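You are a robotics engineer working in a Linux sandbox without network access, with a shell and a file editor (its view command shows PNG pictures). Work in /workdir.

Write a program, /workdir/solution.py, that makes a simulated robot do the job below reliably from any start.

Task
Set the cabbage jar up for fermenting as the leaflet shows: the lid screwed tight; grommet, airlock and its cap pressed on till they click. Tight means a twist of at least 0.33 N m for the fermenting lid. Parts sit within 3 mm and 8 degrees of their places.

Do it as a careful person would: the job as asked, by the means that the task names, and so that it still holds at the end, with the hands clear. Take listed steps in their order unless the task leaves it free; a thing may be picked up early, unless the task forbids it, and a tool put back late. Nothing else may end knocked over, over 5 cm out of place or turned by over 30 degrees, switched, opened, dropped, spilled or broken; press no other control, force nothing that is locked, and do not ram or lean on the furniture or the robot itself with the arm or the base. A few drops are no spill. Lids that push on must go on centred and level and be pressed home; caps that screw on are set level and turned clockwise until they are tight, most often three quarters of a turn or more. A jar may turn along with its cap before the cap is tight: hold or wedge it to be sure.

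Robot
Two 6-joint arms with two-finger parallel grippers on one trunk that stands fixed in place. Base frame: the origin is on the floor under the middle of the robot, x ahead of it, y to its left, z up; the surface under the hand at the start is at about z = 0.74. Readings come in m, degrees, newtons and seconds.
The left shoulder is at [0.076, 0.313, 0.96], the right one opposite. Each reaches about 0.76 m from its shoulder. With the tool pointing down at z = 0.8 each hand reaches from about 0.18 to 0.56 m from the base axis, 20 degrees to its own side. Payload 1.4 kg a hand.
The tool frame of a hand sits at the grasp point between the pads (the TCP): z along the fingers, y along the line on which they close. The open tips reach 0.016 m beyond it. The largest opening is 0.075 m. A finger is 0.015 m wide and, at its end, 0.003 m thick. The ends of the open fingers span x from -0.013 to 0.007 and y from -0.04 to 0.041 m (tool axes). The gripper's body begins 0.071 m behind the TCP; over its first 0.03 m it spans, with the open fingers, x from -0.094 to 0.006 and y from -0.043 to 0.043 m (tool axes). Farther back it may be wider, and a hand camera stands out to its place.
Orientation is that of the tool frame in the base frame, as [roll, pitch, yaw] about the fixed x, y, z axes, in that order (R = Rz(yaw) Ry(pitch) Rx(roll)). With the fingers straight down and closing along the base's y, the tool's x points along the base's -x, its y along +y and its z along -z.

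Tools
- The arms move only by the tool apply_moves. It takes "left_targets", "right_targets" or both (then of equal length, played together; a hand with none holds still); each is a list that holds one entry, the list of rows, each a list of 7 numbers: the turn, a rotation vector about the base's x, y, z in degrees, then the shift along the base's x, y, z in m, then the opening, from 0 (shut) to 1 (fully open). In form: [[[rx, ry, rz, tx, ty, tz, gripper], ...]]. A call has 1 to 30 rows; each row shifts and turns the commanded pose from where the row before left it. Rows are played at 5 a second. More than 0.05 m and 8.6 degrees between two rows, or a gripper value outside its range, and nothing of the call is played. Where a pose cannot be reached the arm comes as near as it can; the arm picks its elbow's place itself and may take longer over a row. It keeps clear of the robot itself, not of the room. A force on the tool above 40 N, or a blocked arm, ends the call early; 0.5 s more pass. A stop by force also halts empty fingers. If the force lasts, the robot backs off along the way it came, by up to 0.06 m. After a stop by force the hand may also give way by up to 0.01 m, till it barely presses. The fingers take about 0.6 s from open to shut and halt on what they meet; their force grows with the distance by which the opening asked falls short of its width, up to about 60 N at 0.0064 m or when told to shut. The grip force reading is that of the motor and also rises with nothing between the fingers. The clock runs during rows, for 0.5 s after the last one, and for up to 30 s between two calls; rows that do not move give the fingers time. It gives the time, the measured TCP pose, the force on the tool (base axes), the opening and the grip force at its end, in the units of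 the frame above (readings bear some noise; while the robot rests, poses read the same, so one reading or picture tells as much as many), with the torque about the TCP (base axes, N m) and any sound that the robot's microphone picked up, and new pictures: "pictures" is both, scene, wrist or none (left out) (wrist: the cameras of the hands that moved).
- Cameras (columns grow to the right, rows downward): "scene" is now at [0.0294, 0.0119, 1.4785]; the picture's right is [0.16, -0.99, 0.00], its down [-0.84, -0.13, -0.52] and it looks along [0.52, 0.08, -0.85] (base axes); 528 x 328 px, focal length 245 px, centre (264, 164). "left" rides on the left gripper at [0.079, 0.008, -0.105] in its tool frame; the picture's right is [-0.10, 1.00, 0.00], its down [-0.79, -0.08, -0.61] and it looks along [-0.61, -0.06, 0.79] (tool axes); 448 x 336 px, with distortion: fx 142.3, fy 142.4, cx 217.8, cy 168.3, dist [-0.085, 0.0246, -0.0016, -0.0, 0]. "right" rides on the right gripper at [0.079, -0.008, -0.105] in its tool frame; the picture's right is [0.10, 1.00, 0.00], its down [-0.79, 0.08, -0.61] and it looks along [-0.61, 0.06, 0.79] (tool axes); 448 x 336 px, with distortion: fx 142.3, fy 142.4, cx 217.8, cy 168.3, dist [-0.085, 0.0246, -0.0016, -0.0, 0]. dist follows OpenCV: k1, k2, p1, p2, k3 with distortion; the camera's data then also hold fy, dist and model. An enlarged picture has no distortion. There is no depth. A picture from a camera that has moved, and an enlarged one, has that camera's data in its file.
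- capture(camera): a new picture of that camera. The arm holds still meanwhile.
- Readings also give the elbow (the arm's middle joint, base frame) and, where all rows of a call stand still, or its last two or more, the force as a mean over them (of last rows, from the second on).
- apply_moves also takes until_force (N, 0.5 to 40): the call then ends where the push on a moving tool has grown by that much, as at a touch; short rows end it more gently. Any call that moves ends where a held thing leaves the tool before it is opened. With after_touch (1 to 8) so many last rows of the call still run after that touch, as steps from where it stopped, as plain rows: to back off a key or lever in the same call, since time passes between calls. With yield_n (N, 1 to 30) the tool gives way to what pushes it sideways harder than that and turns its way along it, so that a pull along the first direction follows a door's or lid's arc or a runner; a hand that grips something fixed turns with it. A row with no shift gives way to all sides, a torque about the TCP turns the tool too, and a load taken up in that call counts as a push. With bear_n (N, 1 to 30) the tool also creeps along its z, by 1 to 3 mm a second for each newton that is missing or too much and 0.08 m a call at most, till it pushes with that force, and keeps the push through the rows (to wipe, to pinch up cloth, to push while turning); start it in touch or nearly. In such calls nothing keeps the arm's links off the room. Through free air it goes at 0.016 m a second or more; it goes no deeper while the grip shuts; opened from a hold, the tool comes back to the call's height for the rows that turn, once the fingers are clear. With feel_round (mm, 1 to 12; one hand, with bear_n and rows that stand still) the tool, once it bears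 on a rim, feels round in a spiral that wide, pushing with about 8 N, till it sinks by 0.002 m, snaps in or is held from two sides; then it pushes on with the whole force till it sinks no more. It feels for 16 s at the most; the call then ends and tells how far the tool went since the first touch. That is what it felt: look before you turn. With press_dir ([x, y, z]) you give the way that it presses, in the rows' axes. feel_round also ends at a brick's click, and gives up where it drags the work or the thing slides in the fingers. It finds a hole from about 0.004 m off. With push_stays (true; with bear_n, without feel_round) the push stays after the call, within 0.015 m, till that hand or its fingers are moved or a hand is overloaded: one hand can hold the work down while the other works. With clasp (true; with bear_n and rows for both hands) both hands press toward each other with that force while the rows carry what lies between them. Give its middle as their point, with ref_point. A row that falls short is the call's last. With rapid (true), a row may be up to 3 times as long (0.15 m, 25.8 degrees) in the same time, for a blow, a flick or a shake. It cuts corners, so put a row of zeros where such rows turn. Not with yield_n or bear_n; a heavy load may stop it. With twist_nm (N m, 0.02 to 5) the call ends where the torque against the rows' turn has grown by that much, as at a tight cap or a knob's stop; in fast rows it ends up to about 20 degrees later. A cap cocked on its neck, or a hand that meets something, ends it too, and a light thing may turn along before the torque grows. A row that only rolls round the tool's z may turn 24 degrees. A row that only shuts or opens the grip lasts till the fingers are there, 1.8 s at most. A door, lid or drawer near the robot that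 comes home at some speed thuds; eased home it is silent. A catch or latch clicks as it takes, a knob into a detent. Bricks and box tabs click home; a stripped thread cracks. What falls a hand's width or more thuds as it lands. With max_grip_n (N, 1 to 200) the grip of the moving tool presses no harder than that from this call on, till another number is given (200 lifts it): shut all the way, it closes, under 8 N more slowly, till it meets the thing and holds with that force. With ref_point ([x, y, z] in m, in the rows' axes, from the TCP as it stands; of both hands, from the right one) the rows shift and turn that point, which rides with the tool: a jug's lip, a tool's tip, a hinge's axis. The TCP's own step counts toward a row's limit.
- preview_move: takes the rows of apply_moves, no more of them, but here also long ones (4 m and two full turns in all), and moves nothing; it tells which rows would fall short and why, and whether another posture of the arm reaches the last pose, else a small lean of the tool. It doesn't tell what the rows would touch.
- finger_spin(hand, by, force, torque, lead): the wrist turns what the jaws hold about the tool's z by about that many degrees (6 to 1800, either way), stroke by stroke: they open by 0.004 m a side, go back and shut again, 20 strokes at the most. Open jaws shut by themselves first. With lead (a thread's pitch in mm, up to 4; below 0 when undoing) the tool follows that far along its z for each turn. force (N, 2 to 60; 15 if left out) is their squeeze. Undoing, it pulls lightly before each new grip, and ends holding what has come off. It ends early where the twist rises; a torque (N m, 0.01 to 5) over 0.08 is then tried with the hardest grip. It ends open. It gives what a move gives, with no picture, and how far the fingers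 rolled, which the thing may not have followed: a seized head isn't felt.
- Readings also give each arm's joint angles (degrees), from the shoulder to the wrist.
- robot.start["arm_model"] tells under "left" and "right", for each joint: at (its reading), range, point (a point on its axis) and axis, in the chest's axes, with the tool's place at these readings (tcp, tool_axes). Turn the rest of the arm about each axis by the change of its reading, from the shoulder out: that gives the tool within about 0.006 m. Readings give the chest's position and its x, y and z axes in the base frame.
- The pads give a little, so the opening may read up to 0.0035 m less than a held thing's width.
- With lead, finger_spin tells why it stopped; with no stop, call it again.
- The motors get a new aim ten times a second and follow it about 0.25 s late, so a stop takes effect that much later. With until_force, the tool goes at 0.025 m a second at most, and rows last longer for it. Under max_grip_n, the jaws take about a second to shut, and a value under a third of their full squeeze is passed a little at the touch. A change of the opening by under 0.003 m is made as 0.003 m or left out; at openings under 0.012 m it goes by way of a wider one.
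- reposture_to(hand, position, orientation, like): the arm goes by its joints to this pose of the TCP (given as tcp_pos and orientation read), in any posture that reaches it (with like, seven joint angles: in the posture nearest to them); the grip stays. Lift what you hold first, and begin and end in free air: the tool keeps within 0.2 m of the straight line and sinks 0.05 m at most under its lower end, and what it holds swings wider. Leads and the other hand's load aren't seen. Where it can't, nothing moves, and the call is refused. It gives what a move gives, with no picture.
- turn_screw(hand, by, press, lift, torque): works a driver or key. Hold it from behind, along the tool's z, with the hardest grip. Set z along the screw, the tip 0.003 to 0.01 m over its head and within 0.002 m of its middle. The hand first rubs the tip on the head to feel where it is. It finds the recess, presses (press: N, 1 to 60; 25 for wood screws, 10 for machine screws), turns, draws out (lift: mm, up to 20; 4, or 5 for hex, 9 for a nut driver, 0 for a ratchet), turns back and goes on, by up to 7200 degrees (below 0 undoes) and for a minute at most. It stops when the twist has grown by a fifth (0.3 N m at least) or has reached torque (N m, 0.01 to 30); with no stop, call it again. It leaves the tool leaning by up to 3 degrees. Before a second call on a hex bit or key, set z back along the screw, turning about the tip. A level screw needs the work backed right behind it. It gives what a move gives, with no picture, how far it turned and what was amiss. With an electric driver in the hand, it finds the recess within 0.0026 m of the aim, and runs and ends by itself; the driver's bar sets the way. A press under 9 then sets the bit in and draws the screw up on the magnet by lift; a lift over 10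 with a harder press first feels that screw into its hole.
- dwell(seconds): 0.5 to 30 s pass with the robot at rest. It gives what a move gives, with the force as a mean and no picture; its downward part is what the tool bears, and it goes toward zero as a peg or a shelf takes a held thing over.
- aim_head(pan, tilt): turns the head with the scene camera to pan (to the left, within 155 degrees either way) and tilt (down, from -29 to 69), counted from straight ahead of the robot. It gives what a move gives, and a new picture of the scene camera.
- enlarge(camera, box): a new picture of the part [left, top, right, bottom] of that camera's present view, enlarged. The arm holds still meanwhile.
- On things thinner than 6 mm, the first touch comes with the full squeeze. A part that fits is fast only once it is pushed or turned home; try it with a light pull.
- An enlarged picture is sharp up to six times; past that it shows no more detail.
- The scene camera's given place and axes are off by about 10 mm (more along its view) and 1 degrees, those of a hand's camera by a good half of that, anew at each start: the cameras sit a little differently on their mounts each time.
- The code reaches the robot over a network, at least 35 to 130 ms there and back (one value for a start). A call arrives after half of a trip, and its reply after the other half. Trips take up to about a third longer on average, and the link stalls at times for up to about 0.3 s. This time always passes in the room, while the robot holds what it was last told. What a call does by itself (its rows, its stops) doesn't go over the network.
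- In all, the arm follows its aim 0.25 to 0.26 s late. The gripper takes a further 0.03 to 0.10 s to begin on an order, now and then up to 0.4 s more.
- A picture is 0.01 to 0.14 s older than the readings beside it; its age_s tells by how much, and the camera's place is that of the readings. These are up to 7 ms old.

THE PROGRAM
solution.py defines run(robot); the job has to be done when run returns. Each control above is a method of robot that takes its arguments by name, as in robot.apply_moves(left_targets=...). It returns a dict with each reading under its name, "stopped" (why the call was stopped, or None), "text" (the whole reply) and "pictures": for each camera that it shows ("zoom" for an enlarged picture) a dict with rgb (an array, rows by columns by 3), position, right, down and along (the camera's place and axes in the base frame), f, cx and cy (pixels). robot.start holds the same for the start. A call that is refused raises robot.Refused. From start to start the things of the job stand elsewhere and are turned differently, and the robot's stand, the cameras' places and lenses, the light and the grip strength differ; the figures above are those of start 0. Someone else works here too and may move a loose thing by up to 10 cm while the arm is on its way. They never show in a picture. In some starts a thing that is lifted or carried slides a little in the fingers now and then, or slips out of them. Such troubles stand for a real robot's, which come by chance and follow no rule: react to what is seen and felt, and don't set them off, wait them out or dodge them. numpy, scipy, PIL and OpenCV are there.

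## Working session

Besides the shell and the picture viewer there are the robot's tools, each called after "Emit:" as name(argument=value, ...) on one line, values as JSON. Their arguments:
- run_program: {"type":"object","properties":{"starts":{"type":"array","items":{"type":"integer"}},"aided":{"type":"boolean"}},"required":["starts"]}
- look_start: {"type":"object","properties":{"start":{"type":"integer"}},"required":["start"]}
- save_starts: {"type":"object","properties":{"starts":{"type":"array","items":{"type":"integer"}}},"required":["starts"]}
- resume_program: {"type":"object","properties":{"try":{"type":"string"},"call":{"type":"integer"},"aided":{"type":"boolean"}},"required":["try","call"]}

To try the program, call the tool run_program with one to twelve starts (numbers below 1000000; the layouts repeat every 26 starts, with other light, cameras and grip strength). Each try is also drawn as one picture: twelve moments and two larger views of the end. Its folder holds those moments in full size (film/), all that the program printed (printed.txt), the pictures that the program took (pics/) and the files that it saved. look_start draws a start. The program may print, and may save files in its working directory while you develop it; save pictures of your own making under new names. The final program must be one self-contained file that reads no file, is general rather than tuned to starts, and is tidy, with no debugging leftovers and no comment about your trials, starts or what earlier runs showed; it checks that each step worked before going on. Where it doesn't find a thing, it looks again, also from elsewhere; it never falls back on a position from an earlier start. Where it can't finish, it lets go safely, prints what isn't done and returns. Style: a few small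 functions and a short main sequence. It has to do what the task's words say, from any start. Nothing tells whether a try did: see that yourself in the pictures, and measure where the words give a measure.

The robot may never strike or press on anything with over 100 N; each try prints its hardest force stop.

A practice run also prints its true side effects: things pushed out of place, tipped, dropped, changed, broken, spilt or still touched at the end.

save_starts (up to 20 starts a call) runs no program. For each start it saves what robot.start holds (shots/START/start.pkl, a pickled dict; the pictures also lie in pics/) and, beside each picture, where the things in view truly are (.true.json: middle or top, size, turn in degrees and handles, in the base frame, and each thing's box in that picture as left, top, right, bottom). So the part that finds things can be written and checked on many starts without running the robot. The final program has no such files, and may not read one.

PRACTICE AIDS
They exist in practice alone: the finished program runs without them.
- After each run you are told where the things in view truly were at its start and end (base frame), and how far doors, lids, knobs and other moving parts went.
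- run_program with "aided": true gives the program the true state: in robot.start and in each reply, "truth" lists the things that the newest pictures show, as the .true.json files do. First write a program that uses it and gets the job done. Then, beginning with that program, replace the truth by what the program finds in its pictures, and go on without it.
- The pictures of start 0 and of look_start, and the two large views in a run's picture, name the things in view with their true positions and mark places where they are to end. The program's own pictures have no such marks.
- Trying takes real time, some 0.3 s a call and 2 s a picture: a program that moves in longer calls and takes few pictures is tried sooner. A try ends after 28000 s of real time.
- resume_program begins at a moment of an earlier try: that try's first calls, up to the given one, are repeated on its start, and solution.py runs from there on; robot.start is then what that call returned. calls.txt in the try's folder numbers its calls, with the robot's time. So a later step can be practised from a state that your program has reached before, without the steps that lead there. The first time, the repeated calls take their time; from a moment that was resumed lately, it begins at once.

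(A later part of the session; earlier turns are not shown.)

Emit:
run_program(starts=[1,4,5,7,8,10], aided=true)

```text
start 1: the program ran to its end; ended at 125 s after 88 calls; force stops 0; side effects: none; picture: runs/011_start1/film.png
truly, at the start (base frame, m): cabbage jar middle [0.446, 0.048, 0.811], turned 17.0 degrees; press disc middle [0.39, 0.163, 0.767], turned -76.0 degrees; stoneware weight middle [0.556, 0.151, 0.764], turned -73.0 degrees; sealing ring middle [0.447, 0.26, 0.76], turned -90.0 degrees; airlock float middle [0.404, -0.1, 0.766], turned 53.0 degrees; fermenting lid middle [0.56, 0.309, 0.766], turned -73.0 degrees; rubber grommet middle [0.582, -0.147, 0.759], turned -54.0 degrees; airlock body middle [0.483, -0.216, 0.757], turned -91.0 degrees; airlock cap middle [0.462, -0.155, 0.756], turned -90.0 degrees; airlock board middle [0.502, -0.12, 0.753], turned -90.0 degrees; black hose plug middle [0.438, 0.533, 0.756], turned -37.0 degrees; black hose plug middle [0.438, 0.571, 0.756], turned 36.0 degrees; yellow hose plug middle [0.438, 0.609, 0.756], turned -13.0 degrees; yellow hose plug middle [0.438, 0.647, 0.756], turned 13.0 degrees; black hose middle [0.542, 0.552, 0.753]; green hose plug middle [0.438, -0.413, 0.756], turned 10.0 degrees
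truly, at the end (base frame, m): cabbage jar middle [0.446, 0.048, 0.811], turned 17.0 degrees; press disc middle [0.39, 0.163, 0.767], turned -76.0 degrees; stoneware weight middle [0.556, 0.151, 0.764], turned -73.0 degrees; sealing ring middle [0.447, 0.26, 0.76], turned -90.0 degrees; airlock float middle [0.404, -0.1, 0.766], turned 53.0 degrees; fermenting lid middle [0.56, 0.309, 0.766], turned -73.0 degrees; rubber grommet middle [0.582, -0.147, 0.759], turned -54.0 degrees; airlock body middle [0.483, -0.216, 0.757], turned -91.0 degrees; airlock cap middle [0.462, -0.155, 0.756], turned -90.0 degrees; airlock board middle [0.502, -0.12, 0.753], turned -90.0 degrees; black hose plug middle [0.438, 0.533, 0.756], turned -37.0 degrees; green hose plug middle [0.438, -0.413, 0.756], turned 10.0 degrees; yellow hose plug middle [0.438, 0.609, 0.756], turned -13.0 degrees; green hose plug middle [0.438, -0.451, 0.756], turned -15.0 degrees; green hose middle [0.576, -0.431, 0.752]; yellow hose plug middle [0.438, 0.647, 0.756], turned 13.0 degrees
 3.4 err [-2.2  8.2 -0.2] tilt 90.0/90
[74 108s]   see right airlock body q 0.70 step 1.1 err [-1.5  9.1 -0.3] tilt 90.0/90
[76 110s]   see right airlock body q 0.68 step 0.8 err [-0.8  9.4 -0.3] tilt 90.0/90
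[78 112s]   see right airlock float q 0.55 step 37.1 err [-2.6  8.2 -1.5] tilt 0.2/0
[80 115s] LOST airlock float
[82 118s]   see right airlock float q 0.62 step 0.4 err [-2.3  8.3 -1.2] tilt 0.2/0
[84 120s]   see right airlock cap q 0.75 step 18.2 err [-1.0  9.0 -1.9] tilt 1.3/0
[86 123s]   see right airlock cap q 0.69 step 0.7 err [-0.8  9.4 -1.4] tilt 0.9/0
[88 125s]   see right airlock cap q 0.75 step 0.5 err [-0.7  9.0 -1.2] tilt 1.0/0
                                                                                                                                                      
                                                                                                                                                      
                                                                                                                                                      
                                                                                                                                                      
                                                                                                                                                      
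                                                                                                                                                      
                                                                                                                                                      
                                                                                                                                                      
                                                                                                                                                      
                                                                                                                                                      
                                                                                                                                                      
                                                                                                                                                      
ok
[88 125s] real 138 s, 43 views

start 4: the program ran to its end; ended at 121 s after 85 calls; force stops 0; side effects: none; picture: runs/011_start4/film.png
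truly, at the start (base frame, m): cabbage jar middle [0.444, 0.06, 0.811], turned 99.0 degrees; press disc middle [0.447, 0.175, 0.768], turned -90.0 degrees; stoneware weight middle [0.582, 0.149, 0.764], turned 77.0 degrees; sealing ring middle [0.447, 0.26, 0.76], turned -90.0 degrees; airlock float middle [0.416, -0.142, 0.766], turned -16.0 degrees; fermenting lid middle [0.533, 0.276, 0.766], turned 173.0 degrees; rubber grommet middle [0.439, -0.057, 0.759], turned 170.0 degrees; airlock body middle [0.477, -0.105, 0.766], turned -66.0 degrees; airlock cap middle [0.491, -0.206, 0.753], turned 2.0 degrees; green hose plug middle [0.438, -0.451, 0.756], turned -15.0 degrees; red hose plug middle [0.438, -0.491, 0.756], turned 5.0 degrees; black hose plug middle [0.438, 0.533, 0.756], turned -37.0 degrees; green hose plug middle [0.438, -0.413, 0.756], turned 10.0 degrees; red hose plug middle [0.438, -0.529, 0.756], turned -19.0 degrees; black hose plug middle [0.438, 0.571, 0.756], turned 36.0 degrees; yellow hose plug middle [0.438, 0.609, 0.756], turned -13.0 degrees
truly, at the end (base frame, m): cabbage jar middle [0.444, 0.06, 0.811], turned 99.0 degrees; press disc middle [0.447, 0.175, 0.768], turned -90.0 degrees; stoneware weight middle [0.582, 0.149, 0.764], turned 77.0 degrees; sealing ring middle [0.447, 0.26, 0.76], turned -90.0 degrees; airlock float middle [0.416, -0.142, 0.766], turned -16.0 degrees; fermenting lid middle [0.533, 0.276, 0.766], turned 173.0 degrees; rubber grommet middle [0.439, -0.057, 0.759], turned 170.0 degrees; airlock body middle [0.481, -0.117, 0.766], turned -71.0 degrees; airlock cap middle [0.491, -0.206, 0.753], turned 2.0 degrees; airlock board middle [0.502, -0.12, 0.753], turned -90.0 degrees; green hose plug middle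 [0.438, -0.413, 0.756], turned 10.0 degrees; black hose plug middle [0.438, 0.533, 0.756], turned -37.0 degrees; green hose middle [0.576, -0.431, 0.752]; green hose plug middle [0.438, -0.451, 0.756], turned -15.0 degrees; yellow hose plug middle [0.438, 0.609, 0.756], turned -13.0 degrees; red hose plug middle [0.438, -0.491, 0.756], turned 5.0 degrees
r [-2.4 -0.2  1.5] tilt 5.7/0
[71 100s] LOST grommet
[73 104s]   see right grommet q 0.54 step 1.0 err [-2.8 -0.9  1.6] tilt 6.2/0
[75 105s]   see right airlock body q 0.55 step 21.3 err [13.9 -1.1 -1.4] tilt 96.2/90
[77 109s]   see right airlock body q 0.73 step 129.1 err [-30.5 -10.5   1.3] tilt 89.1/90
[79 113s]   see right airlock body q 0.55 step 0.8 err [-30.5 -10.7   0.9] tilt 88.7/90
[81 116s]   see right airlock cap q 0.59 step 18.2 err [-9.2 -6.6  1.3] tilt 13.1/15
[83 118s]   see right airlock cap q 0.67 step 2.5 err [-11.7  -6.3   1.3] tilt 13.6/15
[85 120s]   see right airlock cap q 0.77 step 0.7 err [-11.3  -6.1   0.7] tilt 13.7/15
                                                                                                                                                      
                                                                                                                                                      
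                                                                                                                                                      
                                                                                                                                                      
                                                                                                                                                      
                                                                                                                                                      
                                                                                                                                                      
                                                                                                                                                      
                                                                                                                                                      
                                                                                                                                                      
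                                                                                                                                                      
                                                                                                                                                      
ok
[85 120s] real 129 s, 43 views

start 5: the program ran to its end; ended at 129 s after 88 calls; force stops 0; side effects: none; picture: runs/011_start5/film.png
truly, at the start (base frame, m): cabbage jar middle [0.424, 0.107, 0.811], turned -176.0 degrees; press disc middle [0.462, 0.22, 0.768], turned -45.0 degrees; stoneware weight middle [0.557, 0.225, 0.764], turned -90.0 degrees; sealing ring middle [0.447, 0.31, 0.76], turned -90.0 degrees; airlock float middle [0.621, -0.082, 0.759], turned -83.0 degrees; fermenting lid middle [0.552, 0.31, 0.766], turned -90.0 degrees; rubber grommet middle [0.387, -0.029, 0.751], turned 26.0 degrees; airlock body middle [0.466, -0.078, 0.766], turned 21.0 degrees; airlock cap middle [0.515, 0.012, 0.754], turned 8.0 degrees; jar weight board middle [0.502, 0.27, 0.748], turned -90.0 degrees; airlock board middle [0.502, -0.07, 0.753], turned -90.0 degrees; green hose plug middle [0.438, -0.363, 0.756], turned 10.0 degrees; green hose plug middle [0.438, -0.401, 0.756], turned -15.0 degrees; red hose plug middle [0.438, -0.441, 0.756], turned 5.0 degrees
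truly, at the end (base frame, m): cabbage jar middle [0.424, 0.107, 0.811], turned -176.0 degrees; press disc middle [0.462, 0.22, 0.768], turned -45.0 degrees; stoneware weight middle [0.527, 0.233, 0.764], turned -90.0 degrees; sealing ring middle [0.447, 0.31, 0.76], turned -90.0 degrees; airlock float middle [0.621, -0.082, 0.759], turned -83.0 degrees; fermenting lid middle [0.552, 0.31, 0.766], turned -90.0 degrees; rubber grommet middle [0.387, -0.029, 0.751], turned 26.0 degrees; airlock body middle [0.466, -0.078, 0.766], turned 21.0 degrees; airlock cap middle [0.515, 0.012, 0.754], turned 8.0 degrees; airlock board middle [0.502, -0.07, 0.753], turned -90.0 degrees; fermenting jar leaflet middle [0.732, 0.095, 0.873], turned -90.0 degrees; black hose plug middle [0.438, 0.583, 0.756], turned -37.0 degrees; jar weight board middle [0.502, 0.27, 0.748], turned -90.0 degrees; black hose plug middle [0.438, 0.621, 0.756], turned 36.0 degrees; yellow hose plug middle [0.438, 0.659, 0.756], turned -13.0 degrees; yellow hose plug middle [0.438, 0.697, 0.756], turned 13.0 degrees
t 1.3/0
[72 102s]   see right airlock body q 0.76 step 22.7 err [ 3.2  5.1 -3.8] tilt 92.2/90
[74 105s]   see right airlock body q 0.68 step 2.8 err [-0.2  3.2 -1.8] tilt 90.3/90
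[76 109s]   see right airlock body q 0.71 step 1.9 err [ 1.1  3.5 -1.5] tilt 90.9/90
[78 112s]   see right airlock float q 0.53 step 33.8 err [ 4.8  5.5 -1.3] tilt 100.5/61
[80 114s] LOST airlock float
[82 118s]   see right airlock float q 0.59 step 35.0 err [3.4 4.5 1.2] tilt 55.3/61
[84 124s]   see right airlock cap q 0.87 step 3.3 err [1.4 7.3 0.5] tilt 17.9/19
[86 127s]   see right airlock cap q 0.54 step 0.6 err [1.2 8.0 0.5] tilt 18.5/19
[88 129s] LOST airlock cap
                                                                                                                                                      
                                                                                                                                                      
                                                                                                                                                      
                                                                                                                                                      
                                                                                                                                                      
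                                                                                                                                                      
                                                                                                                                                      
                                                                                                                                                      
                                                                                                                                                      
                                                                                                                                                      
                                                                                                                                                      
                                                                                                                                                      
ok
[88 129s] real 142 s, 43 views

start 7: the program ran to its end; ended at 127 s after 88 calls; force stops 0; side effects: none; picture: runs/011_start7/film.png
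truly, at the start (base frame, m): cabbage jar middle [0.457, 0.094, 0.811], turned 176.0 degrees; press disc middle [0.447, 0.225, 0.768], turned -90.0 degrees; stoneware weight middle [0.546, 0.201, 0.764], turned 88.0 degrees; sealing ring middle [0.447, 0.31, 0.76], turned -90.0 degrees; airlock float middle [0.408, -0.131, 0.766], turned -57.0 degrees; fermenting lid middle [0.568, 0.34, 0.766], turned 35.0 degrees; rubber grommet middle [0.46, 0.013, 0.752], turned 27.0 degrees; airlock body middle [0.509, -0.089, 0.766], turned -75.0 degrees; airlock cap middle [0.477, -0.147, 0.756], turned 178.0 degrees; red hose plug middle [0.438, -0.441, 0.756], turned 5.0 degrees; red hose plug middle [0.438, -0.479, 0.756], turned -19.0 degrees; green hose plug middle [0.438, -0.401, 0.756], turned -15.0 degrees; green hose plug middle [0.438, -0.363, 0.756], turned 10.0 degrees; black hose plug middle [0.438, 0.583, 0.756], turned -37.0 degrees; black hose plug middle [0.438, 0.621, 0.756], turned 36.0 degrees; yellow hose plug middle [0.438, 0.659, 0.756], turned -13.0 degrees
truly, at the end (base frame, m): cabbage jar middle [0.457, 0.094, 0.811], turned 176.0 degrees; press disc middle [0.447, 0.225, 0.768], turned -90.0 degrees; stoneware weight middle [0.546, 0.201, 0.764], turned 88.0 degrees; sealing ring middle [0.447, 0.31, 0.76], turned -90.0 degrees; airlock float middle [0.408, -0.131, 0.766], turned -57.0 degrees; fermenting lid middle [0.568, 0.34, 0.766], turned 35.0 degrees; rubber grommet middle [0.46, 0.013, 0.752], turned 27.0 degrees; airlock body middle [0.509, -0.089, 0.766], turned -75.0 degrees; airlock cap middle [0.477, -0.147, 0.756], turned 178.0 degrees; airlock board middle [0.508, -0.075, 0.753], turned -87.0 degrees; green hose plug middle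 [0.438, -0.363, 0.756], turned 10.0 degrees; green hose middle [0.576, -0.381, 0.752]; green hose plug middle [0.438, -0.401, 0.756], turned -15.0 degrees; black hose plug middle [0.438, 0.583, 0.756], turned -37.0 degrees; jar weight board middle [0.502, 0.27, 0.748], turned -90.0 degrees; yellow hose plug middle [0.438, 0.659, 0.756], turned -13.0 degrees
 1.0] tilt 88.3/90
[74 108s]   see right airlock body q 0.77 step 0.3 err [-15.7  -8.7   0.6] tilt 88.9/90
[76 111s]   see right airlock body q 0.74 step 2.0 err [-14.3  -7.3   0.5] tilt 89.3/90
[78 113s]   see right airlock float q 0.74 step 36.1 err [-15.6  -7.6  -0.2] tilt 2.0/0
[80 116s]   see right airlock float q 0.72 step 0.8 err [-16.3  -8.0   0.1] tilt 2.0/0
[82 119s]   see right airlock float q 0.68 step 0.3 err [-16.3  -8.0  -0.2] tilt 2.0/0
[84 122s] LOST airlock cap
[86 125s]   see right airlock cap q 0.63 step 3.5 err [-14.7  -8.2   0.2] tilt 2.6/0
[88 126s]   see right airlock cap q 0.54 step 0.5 err [-14.4  -7.9   0.4] tilt 2.9/0
                                                                                                                                                      
                                                                                                                                                      
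                                                                                                                                                      
                                                                                                                                                      
                                                                                                                                                      
                                                                                                                                                      
                                                                                                                                                      
                                                                                                                                                      
                                                                                                                                                      
                                                                                                                                                      
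                                                                                                                                                      
                                                                                                                                                      
ok
[88 126s] real 129 s, 43 views

start 8: the program ran to its end; ended at 129 s after 88 calls; force stops 0; side effects: none; picture: runs/011_start8/film.png
truly, at the start (base frame, m): cabbage jar middle [0.482, 0.045, 0.811], turned -90.0 degrees; press disc middle [0.437, 0.177, 0.768], turned 110.0 degrees; stoneware weight middle [0.577, 0.14, 0.764], turned 63.0 degrees; sealing ring middle [0.447, 0.26, 0.76], turned -90.0 degrees; airlock float middle [0.491, -0.159, 0.766], turned -180.0 degrees; fermenting lid middle [0.559, 0.32, 0.764], turned 139.0 degrees; rubber grommet middle [0.524, -0.07, 0.76], turned -70.0 degrees; airlock body middle [0.589, -0.087, 0.766], turned -90.0 degrees; airlock cap middle [0.431, -0.167, 0.756], turned 154.0 degrees; black hose plug middle [0.438, 0.533, 0.756], turned -37.0 degrees; black hose plug middle [0.438, 0.571, 0.756], turned 36.0 degrees; airlock board middle [0.502, -0.12, 0.753], turned -90.0 degrees; yellow hose plug middle [0.438, 0.609, 0.756], turned -13.0 degrees; yellow hose plug middle [0.438, 0.647, 0.756], turned 13.0 degrees; black hose middle [0.542, 0.552, 0.753]; green hose plug middle [0.438, -0.413, 0.756], turned 10.0 degrees
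truly, at the end (base frame, m): cabbage jar middle [0.481, 0.045, 0.811], turned -91.0 degrees; press disc middle [0.437, 0.177, 0.768], turned 110.0 degrees; stoneware weight middle [0.577, 0.14, 0.764], turned 63.0 degrees; sealing ring middle [0.447, 0.26, 0.76], turned -90.0 degrees; airlock float middle [0.491, -0.159, 0.766], turned -180.0 degrees; fermenting lid middle [0.559, 0.32, 0.764], turned 139.0 degrees; rubber grommet middle [0.524, -0.07, 0.76], turned -70.0 degrees; airlock body middle [0.589, -0.087, 0.766], turned -90.0 degrees; airlock cap middle [0.431, -0.167, 0.756], turned 154.0 degrees; airlock board middle [0.502, -0.12, 0.753], turned -90.0 degrees; green hose plug middle [0.438, -0.413, 0.756], turned 10.0 degrees; black hose plug middle [0.438, 0.533, 0.756], turned -37.0 degrees; black hose plug middle [0.438, 0.571, 0.756], turned 36.0 degrees; yellow hose plug middle [0.438, 0.609, 0.756], turned -13.0 degrees; green hose middle [0.576, -0.431, 0.752]; yellow hose plug middle [0.438, 0.647, 0.756], turned 13.0 degrees
ght grommet q 0.92 step 1.6 err [-7.1 -0.1  1.1] tilt 7.2/6
[72 107s]   see right airlock body q 0.71 step 2.5 err [-6.5 -1.9  0.1] tilt 91.0/90
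[74 110s]   see right airlock body q 0.65 step 0.1 err [-6.6 -1.8  0.1] tilt 90.9/90
[76 111s]   see right airlock body q 0.65 step 0.1 err [-6.6 -1.9 -0.0] tilt 90.9/90
[78 113s]   see right airlock float q 0.55 step 3.2 err [-5.4 -0.2 -0.7] tilt 178.9/0
[80 117s] LOST airlock float
[82 121s] LOST airlock float
[84 124s] LOST airlock cap
[86 126s]   see right airlock cap q 0.66 step 2.8 err [-6.0  1.5 -0.5] tilt 179.4/0
[88 128s]   see right airlock cap q 0.62 step 1.0 err [-7.0  1.4 -0.5] tilt 179.2/0
                                                                                                                                                      
                                                                                                                                                      
                                                                                                                                                      
                                                                                                                                                      
                                                                                                                                                      
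                                                                                                                                                      
                                                                                                                                                      
                                                                                                                                                      
                                                                                                                                                      
                                                                                                                                                      
                                                                                                                                                      
                                                                                                                                                      
ok
[88 128s] real 137 s, 43 views

start 10: the program ran to its end; ended at 127 s after 89 calls; force stops 0; side effects: none; picture: runs/011_start10/film.png
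truly, at the start (base frame, m): cabbage jar middle [0.466, 0.164, 0.811], turned -172.0 degrees; press disc middle [0.38, 0.281, 0.765], turned 83.0 degrees; stoneware weight middle [0.573, 0.296, 0.764], turned -37.0 degrees; sealing ring middle [0.447, 0.36, 0.76], turned -90.0 degrees; airlock float middle [0.445, -0.049, 0.766], turned -165.0 degrees; fermenting lid middle [0.557, 0.423, 0.763], turned 96.0 degrees; rubber grommet middle [0.426, 0.046, 0.759], turned -136.0 degrees; airlock body middle [0.534, -0.083, 0.766], turned 25.0 degrees; airlock cap middle [0.572, 0.061, 0.755], turned -95.0 degrees; airlock board middle [0.502, -0.02, 0.753], turned -90.0 degrees; black hose plug middle [0.438, 0.633, 0.756], turned -37.0 degrees; black hose plug middle [0.438, 0.671, 0.756], turned 36.0 degrees; yellow hose plug middle [0.438, 0.709, 0.756], turned -13.0 degrees; green hose plug middle [0.438, -0.313, 0.756], turned 10.0 degrees; yellow hose plug middle [0.438, 0.747, 0.756], turned 13.0 degrees; jar weight board middle [0.502, 0.32, 0.748], turned -90.0 degrees
truly, at the end (base frame, m): cabbage jar middle [0.466, 0.164, 0.811], turned -172.0 degrees; press disc middle [0.38, 0.281, 0.765], turned 83.0 degrees; stoneware weight middle [0.573, 0.296, 0.764], turned -37.0 degrees; sealing ring middle [0.447, 0.36, 0.76], turned -90.0 degrees; airlock float middle [0.445, -0.049, 0.766], turned -165.0 degrees; fermenting lid middle [0.557, 0.423, 0.763], turned 96.0 degrees; rubber grommet middle [0.426, 0.046, 0.759], turned -136.0 degrees; airlock body middle [0.534, -0.083, 0.766], turned 25.0 degrees; airlock cap middle [0.572, 0.061, 0.755], turned -95.0 degrees; airlock board middle [0.502, -0.02, 0.753], turned -90.0 degrees; fermenting jar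 leaflet middle [0.732, 0.145, 0.873], turned -90.0 degrees; jar weight board middle [0.502, 0.32, 0.748], turned -90.0 degrees; yellow hose plug middle [0.438, 0.709, 0.756], turned -13.0 degrees; black hose middle [0.542, 0.652, 0.753]; yellow hose plug middle [0.438, 0.747, 0.756], turned 13.0 degrees; green hose middle [0.576, -0.331, 0.752]
  30.2   0.3] tilt 90.8/89
[75 107s]   see right airlock body q 0.63 step 112.9 err [-4.9  5.3 -1.7] tilt 89.4/89
[77 111s]   see right airlock body q 0.60 step 2.5 err [-5.9  3.9 -1.4] tilt 89.6/89
[79 113s]   see right airlock float q 0.57 step 7.0 err [-4.5  6.8  0.8] tilt 177.7/0
[81 115s]   see right airlock float q 0.54 step 2.0 err [-6.0  5.6  0.8] tilt 177.4/0
[83 118s]   see right airlock float q 0.50 step 1.2 err [-6.8  4.7  0.7] tilt 177.5/0
[85 122s]   see right airlock cap q 0.83 step 17.1 err [-7.0  6.0  3.2] tilt 18.1/20
[87 125s]   see right airlock cap q 0.59 step 32.4 err [19.4 22.8 -4.0] tilt 19.6/20
[89 127s] LOST airlock cap
                                                                                                                                                      
                                                                                                                                                      
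                                                                                                                                                      
                                                                                                                                                      
                                                                                                                                                      
                                                                                                                                                      
                                                                                                                                                      
                                                                                                                                                      
                                                                                                                                                      
                                                                                                                                                      
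                                                                                                                                                      
                                                                                                                                                      
ok
[89 127s] real 144 s, 43 views
```

```bash
cd /workdir && ls && cat mk.sh && cat geo.py parts.py
```

```text
arm.py
arm0.py
bench.py
cal.pkl
dev.py
dims.py
exp
geo.py
hooks.py
job.py
kin.py
lib.py
mk.sh
parts.py
pics
plan.py
runs
sheet.py
shots
show.py
solution.py
start0
t1.py
t2.py
t3.py
t4.py
t5.py
t6.py
t7.py
t8.py
t9.py
vis.py
vis0.py
#!/bin/bash
cat geo.py parts.py vis.py arm.py bench.py plan.py job.py "$@" | grep -v -E '^from (geo|parts|vis|arm|bench|plan|job) import' | cat -s > /workdir/solution.py
"""Sets the cabbage jar up for fermenting, in the order of the leaflet."""
from dataclasses import dataclass

import cv2
import numpy as np
from numpy.linalg import inv, norm, solve
from scipy.spatial.transform import Rotation

MM = 0.001
DEG = np.pi / 180
UP = np.array([0.0, 0.0, 1.0])
TABLE = 0.74
BOARD = TABLE + 8 * MM
RANDOM = np.random.default_rng(0)


class Setback(Exception):
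    """A step did not work out and may be tried afresh."""


# ---------------------------------------------------------------- geometry

def unit(v):
    return v / (norm(v, axis=-1, keepdims=True) + 1e-12)


def pose(shift=(0, 0, 0), turn=(0, 0, 0)):
    """4 x 4 poses from shifts and rotation vectors."""
    shift, turn = np.broadcast_arrays(np.array(shift, float), np.array(turn, float))
    T = np.zeros(shift.shape[:-1] + (4, 4))
    T[..., :3, :3] = Rotation.from_rotvec(np.array(turn).reshape(-1, 3)).as_matrix().reshape(T[..., :3, :3].shape)
    T[..., :3, 3], T[..., 3, 3] = shift, 1
    return T


def twist(A, B):
    """Shift and turn, in base axes, that take pose A to pose B."""
    R = B[..., :3, :3] @ A[..., :3, :3].swapaxes(-1, -2)
    turn = Rotation.from_matrix(R.reshape(-1, 3, 3)).as_rotvec().reshape(R.shape[:-1])
    return np.concatenate([B[..., :3, 3] - A[..., :3, 3], turn], -1)


def nudged(T, change):
    result = pose(turn=change[3:]) @ T
    result[:3, 3] = T[:3, 3] + change[:3]
    return result


def lever(offset):
    """Carries a twist from one point of a body to another."""
    A = np.eye(6)
    A[:3, 3:] = np.cross(offset, np.eye(3))
    return A


def moved(T, points):
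    return points @ T[..., :3, :3].swapaxes(-1, -2) + T[..., None, :3, 3]


def raised(T, height):
    return pose(UP * height) @ T


def leaning(tilt, heading):
    """Turn that leans the z axis by tilt toward heading."""
    return pose(turn=np.multiply.outer(heading, UP)) @ pose(turn=np.multiply.outer(tilt, [0, 1, 0]))


def spun_like(T, other):
    """Pose T, spun about its z axis so as to differ least from another."""
    R = T[:3, :3].T @ other[:3, :3]
    return T @ pose(turn=UP * np.arctan2(R[1, 0] - R[0, 1], R[0, 0] + R[1, 1]))


def tilt_of(T):
    return np.arccos(np.clip(T[..., 2, 2], -1, 1))


def spread(across, height, tilt):
    return np.diag([across, across, height, tilt, tilt, tilt]) ** 2


class Shape:
    """A body of revolution, from its outline as (radius, height) in mm, anticlockwise."""
    GRID, BORDER = 0.25 * MM, 120

    def __init__(self, *outline):
        self.outline = np.array(outline) * MM
        self.radius, self.height = self.outline.max(0)
        self.middle = UP * (self.height + self.outline[:, 1].min()) / 2
        along = unit(np.roll(self.outline, -1, 0) - self.outline)
        self.normals = np.c_[along[:, 1], -along[:, 0]]
        solid = np.zeros((int(self.height / self.GRID) + 2 * self.BORDER, int(self.radius / self.GRID) + self.BORDER), np.uint8)
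        cv2.fillPoly(solid, [np.round(self.outline / self.GRID + [0, self.BORDER]).astype(np.int32)], 1)
        self.field = (cv2.distanceTransform(1 - solid, cv2.DIST_L2, 5) - cv2.distanceTransform(solid, cv2.DIST_L2, 5)) * self.GRID
        angle = np.linspace(0, 2 * np.pi, 25)
        r, z = self.outline[:, :1], self.outline[:, 1:]
        self.mesh = np.stack([r * np.cos(angle), r * np.sin(angle), z + 0 * angle], -1)
        self.points = self.mesh[:, :-1:2].reshape(-1, 3)

    def distance(self, points):
        cell = np.stack([points[..., 2] / self.GRID + self.BORDER, np.hypot(points[..., 0], points[..., 1]) / self.GRID], -1)
        inside = np.clip(cell, 0, np.array(self.field.shape) - 1)
        i = (inside + 0.5).astype(int)
        return self.field[i[..., 0], i[..., 1]] + norm(cell - inside, axis=-1) * self.GRID

    def resting(self, turn, middle, floor):
        """Pose with the given turn, over the given middle, on a level floor."""
        T = pose(middle) @ turn @ pose(-self.middle)
        return raised(T, floor - moved(T, self.points)[:, 2].min())

    def edges(self, eye, step):
        """Points, tangents and weights of the outlines and creases seen from eye."""
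        reach, bearing = np.hypot(*eye[:2]), np.arctan2(eye[1], eye[0])
        rows = []
        for i, (r, z) in enumerate(self.outline):
            if r == 0:
                continue
            before, after = self.normals[i - 1], self.normals[i]
            angle = np.linspace(0, 2 * np.pi, int(max(12, 2 * np.pi * r / step)), endpoint=False)
            a, b = (n[0] * (reach * np.cos(angle - bearing) - r) + n[1] * (eye[2] - z) > 0 for n in (before, after))
            convex = before[0] * after[1] > before[1] * after[0]
            weight = np.where(a & b, 0.4 * (before @ after < 0.8), (a ^ b) & convex)
            rows.append(np.stack(np.broadcast_arrays(r, z, angle, 0, 1, 0, weight, i, 0), 1)[weight > 0])
            dr, dz = self.outline[(i + 1) % len(self.outline)] - (r, z)
            graze = (r - after[1] * (eye[2] - z) / after[0]) / reach if after[0] > 0.05 else 1
            if abs(graze) < 1:
                t = np.arange(0.5, max(1, np.hypot(dr, dz) / step)) / max(1, np.hypot(dr, dz) / step)
                rows += [np.stack(np.broadcast_arrays(r + t * dr, z + t * dz, bearing + side * np.arccos(graze), dr, 0, dz, 1, i, t), 1)
                         for side in (-1, 1)]
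        self.rows = np.vstack(rows)
        r, z, angle, dr, around, dz, weight = self.rows.T[:7]
        cos, sin = np.cos(angle), np.sin(angle)
        points = np.c_[r * cos, r * sin, z]
        tangents = unit(np.c_[dr * cos - around * sin, dr * sin + around * cos, dz])
        run = 0.8 * MM + 2 * np.hypot(self.radius, self.height / 2) * np.linspace(0, 1, 60)[:, None] ** 1.5
        seen = self.distance(points[:, None] + run * unit(eye - points)[:, None]).min(1) > -0.4 * MM
        self.rows = self.rows[seen]
        return points[seen], tangents[seen], weight[seen]

from geo import *

# ---------------------------------------------------------------- the things of the job

@dataclass(eq=False)
class Thing:
    """A part: its look, how it is gripped, where it belongs (lengths in mm) and what is known of its pose."""
    name: str
    shape: Shape
    colour: tuple = None      # red and blue against the table's, their tolerance, least and most brightness
    grip: tuple = None        # height of the pinch on its axis, width there, reach of the tips beyond, squeeze in N
    base: "Thing" = None      # what it goes onto
    seat: float = 0           # height of its foot over that of its base when it is home
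    entry: float = 0          # that height where the two first meet
    release: float = 0        # that height where the fingers let go
    tilt: float = 0           # lean of the hand, in degrees, that suits the fitting best
    fussy: float = 1          # how much that lean matters
    lies: bool = False        # whether it can rest on its side
    core: Shape = None        # what shows the colour, if not the whole shape
    pose: np.ndarray = None
    home: bool = False


JAR = Thing("jar", Shape((0, 0), (47.5, 0), (47.5, 13), (46.5, 13), (46.5, 100), (45.3, 106), (42, 111.5), (36, 116), (31.5, 120),
                         (31, 122.5), (33, 123.5), (33, 125), (31, 126), (31, 142), (29, 142), (29, 119), (44, 106), (44, 98), (0, 98)),
            (0.25, 0.4, 0.25, -1.6, 0.4), (131, 65, 8, 60), tilt=10, core=Shape((0, 78), (44, 78), (44, 100), (0, 100)))
DISC = Thing("press disc", Shape((0, 0), (27.5, 0), (27.5, 3), (4.85, 3), (4.85, 36.5), (3.4, 39.5), (0, 39.5)),
             (-0.83, -0.14, 0.3, -1, 0.5), (33, 9.7, 6, 25), JAR, 98, 142, 99, 15)
WEIGHT = Thing("weight", Shape((5.4, 0), (24.5, 0), (25.3, 1), (25.3, 14), (23.6, 16.2), (12.8, 16.2), (12.8, 31.3), (11.4, 33), (5.4, 33)),
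               (-0.12, 0.06, 0.07, -0.5, 0.7), (28, 25.6, 5, 35), JAR, 101, 142, 104, 15)
RING = Thing("sealing ring", Shape((25.6, 0), (27.5, 0), (28, 4.8), (32.2, 4.8), (32.2, 7.1), (25.6, 7.1)),
             (0.61, -0.05, 0.22, -0.8, 0.6), (6, 64.4, 3.5, 3), JAR, 137.2, 142, 137.2, 10)
LID = Thing("lid", Shape((34, 0), (37.35, 0), (37.35, 18), (20, 18), (20, 35.5), (9.3, 35.5), (9.3, 15), (34, 15)),
            (-0.25, 0.27, 0.12, -1.2, 0), (28, 40, 6, 35), JAR, 129, 144.5, 137, 5)
GROMMET = Thing("grommet", Shape((4.5, 0), (6.8, 0), (8.3, 2), (8.3, 9.8), (12, 9.8), (13.7, 11.6), (13.7, 20.4), (12.3, 22), (6, 22), (4.5, 20.5)),
                (-0.2, 0.25, 0.18, -2.5, -0.6), (17, 27.4, 5, 15), LID, 25.7, 35.5, 28, 0, 0.5, True)
BODY = Thing("airlock body", Shape((0, 0), (3, 0), (4.2, 2), (4.2, 19), (8, 19), (8, 23), (18, 29), (18, 84), (16, 84), (16, 31), (0, 31)),
             (-0.46, 0.41, 0.14, -0.6, 0.7), (55, 36, 9, 20), GROMMET, 3, 22, 5, 55, 0.5, True)
FLOAT = Thing("airlock float", Shape((10.5, 0), (12, 0), (12, 35.5), (0, 35.5), (0, 33), (10.5, 33)),
              (-0.04, -0.95, 0.35, -0.8, 0.8), (29, 24, 5, 10), BODY, 35, 84, 65, 10, 0.2, True)
CAP = Thing("airlock cap", Shape((18.5, 0), (20.5, 0), (20.5, 15.4), (0, 15.4), (0, 12), (18.5, 12)),
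            (0.65, 0.15, 0.33, -1.1, 0.5), (9.5, 41, 5, 15), BODY, 72, 84, 76, 0, 0.5)
THINGS = [JAR, DISC, WEIGHT, RING, LID, GROMMET, BODY, FLOAT, CAP]
```

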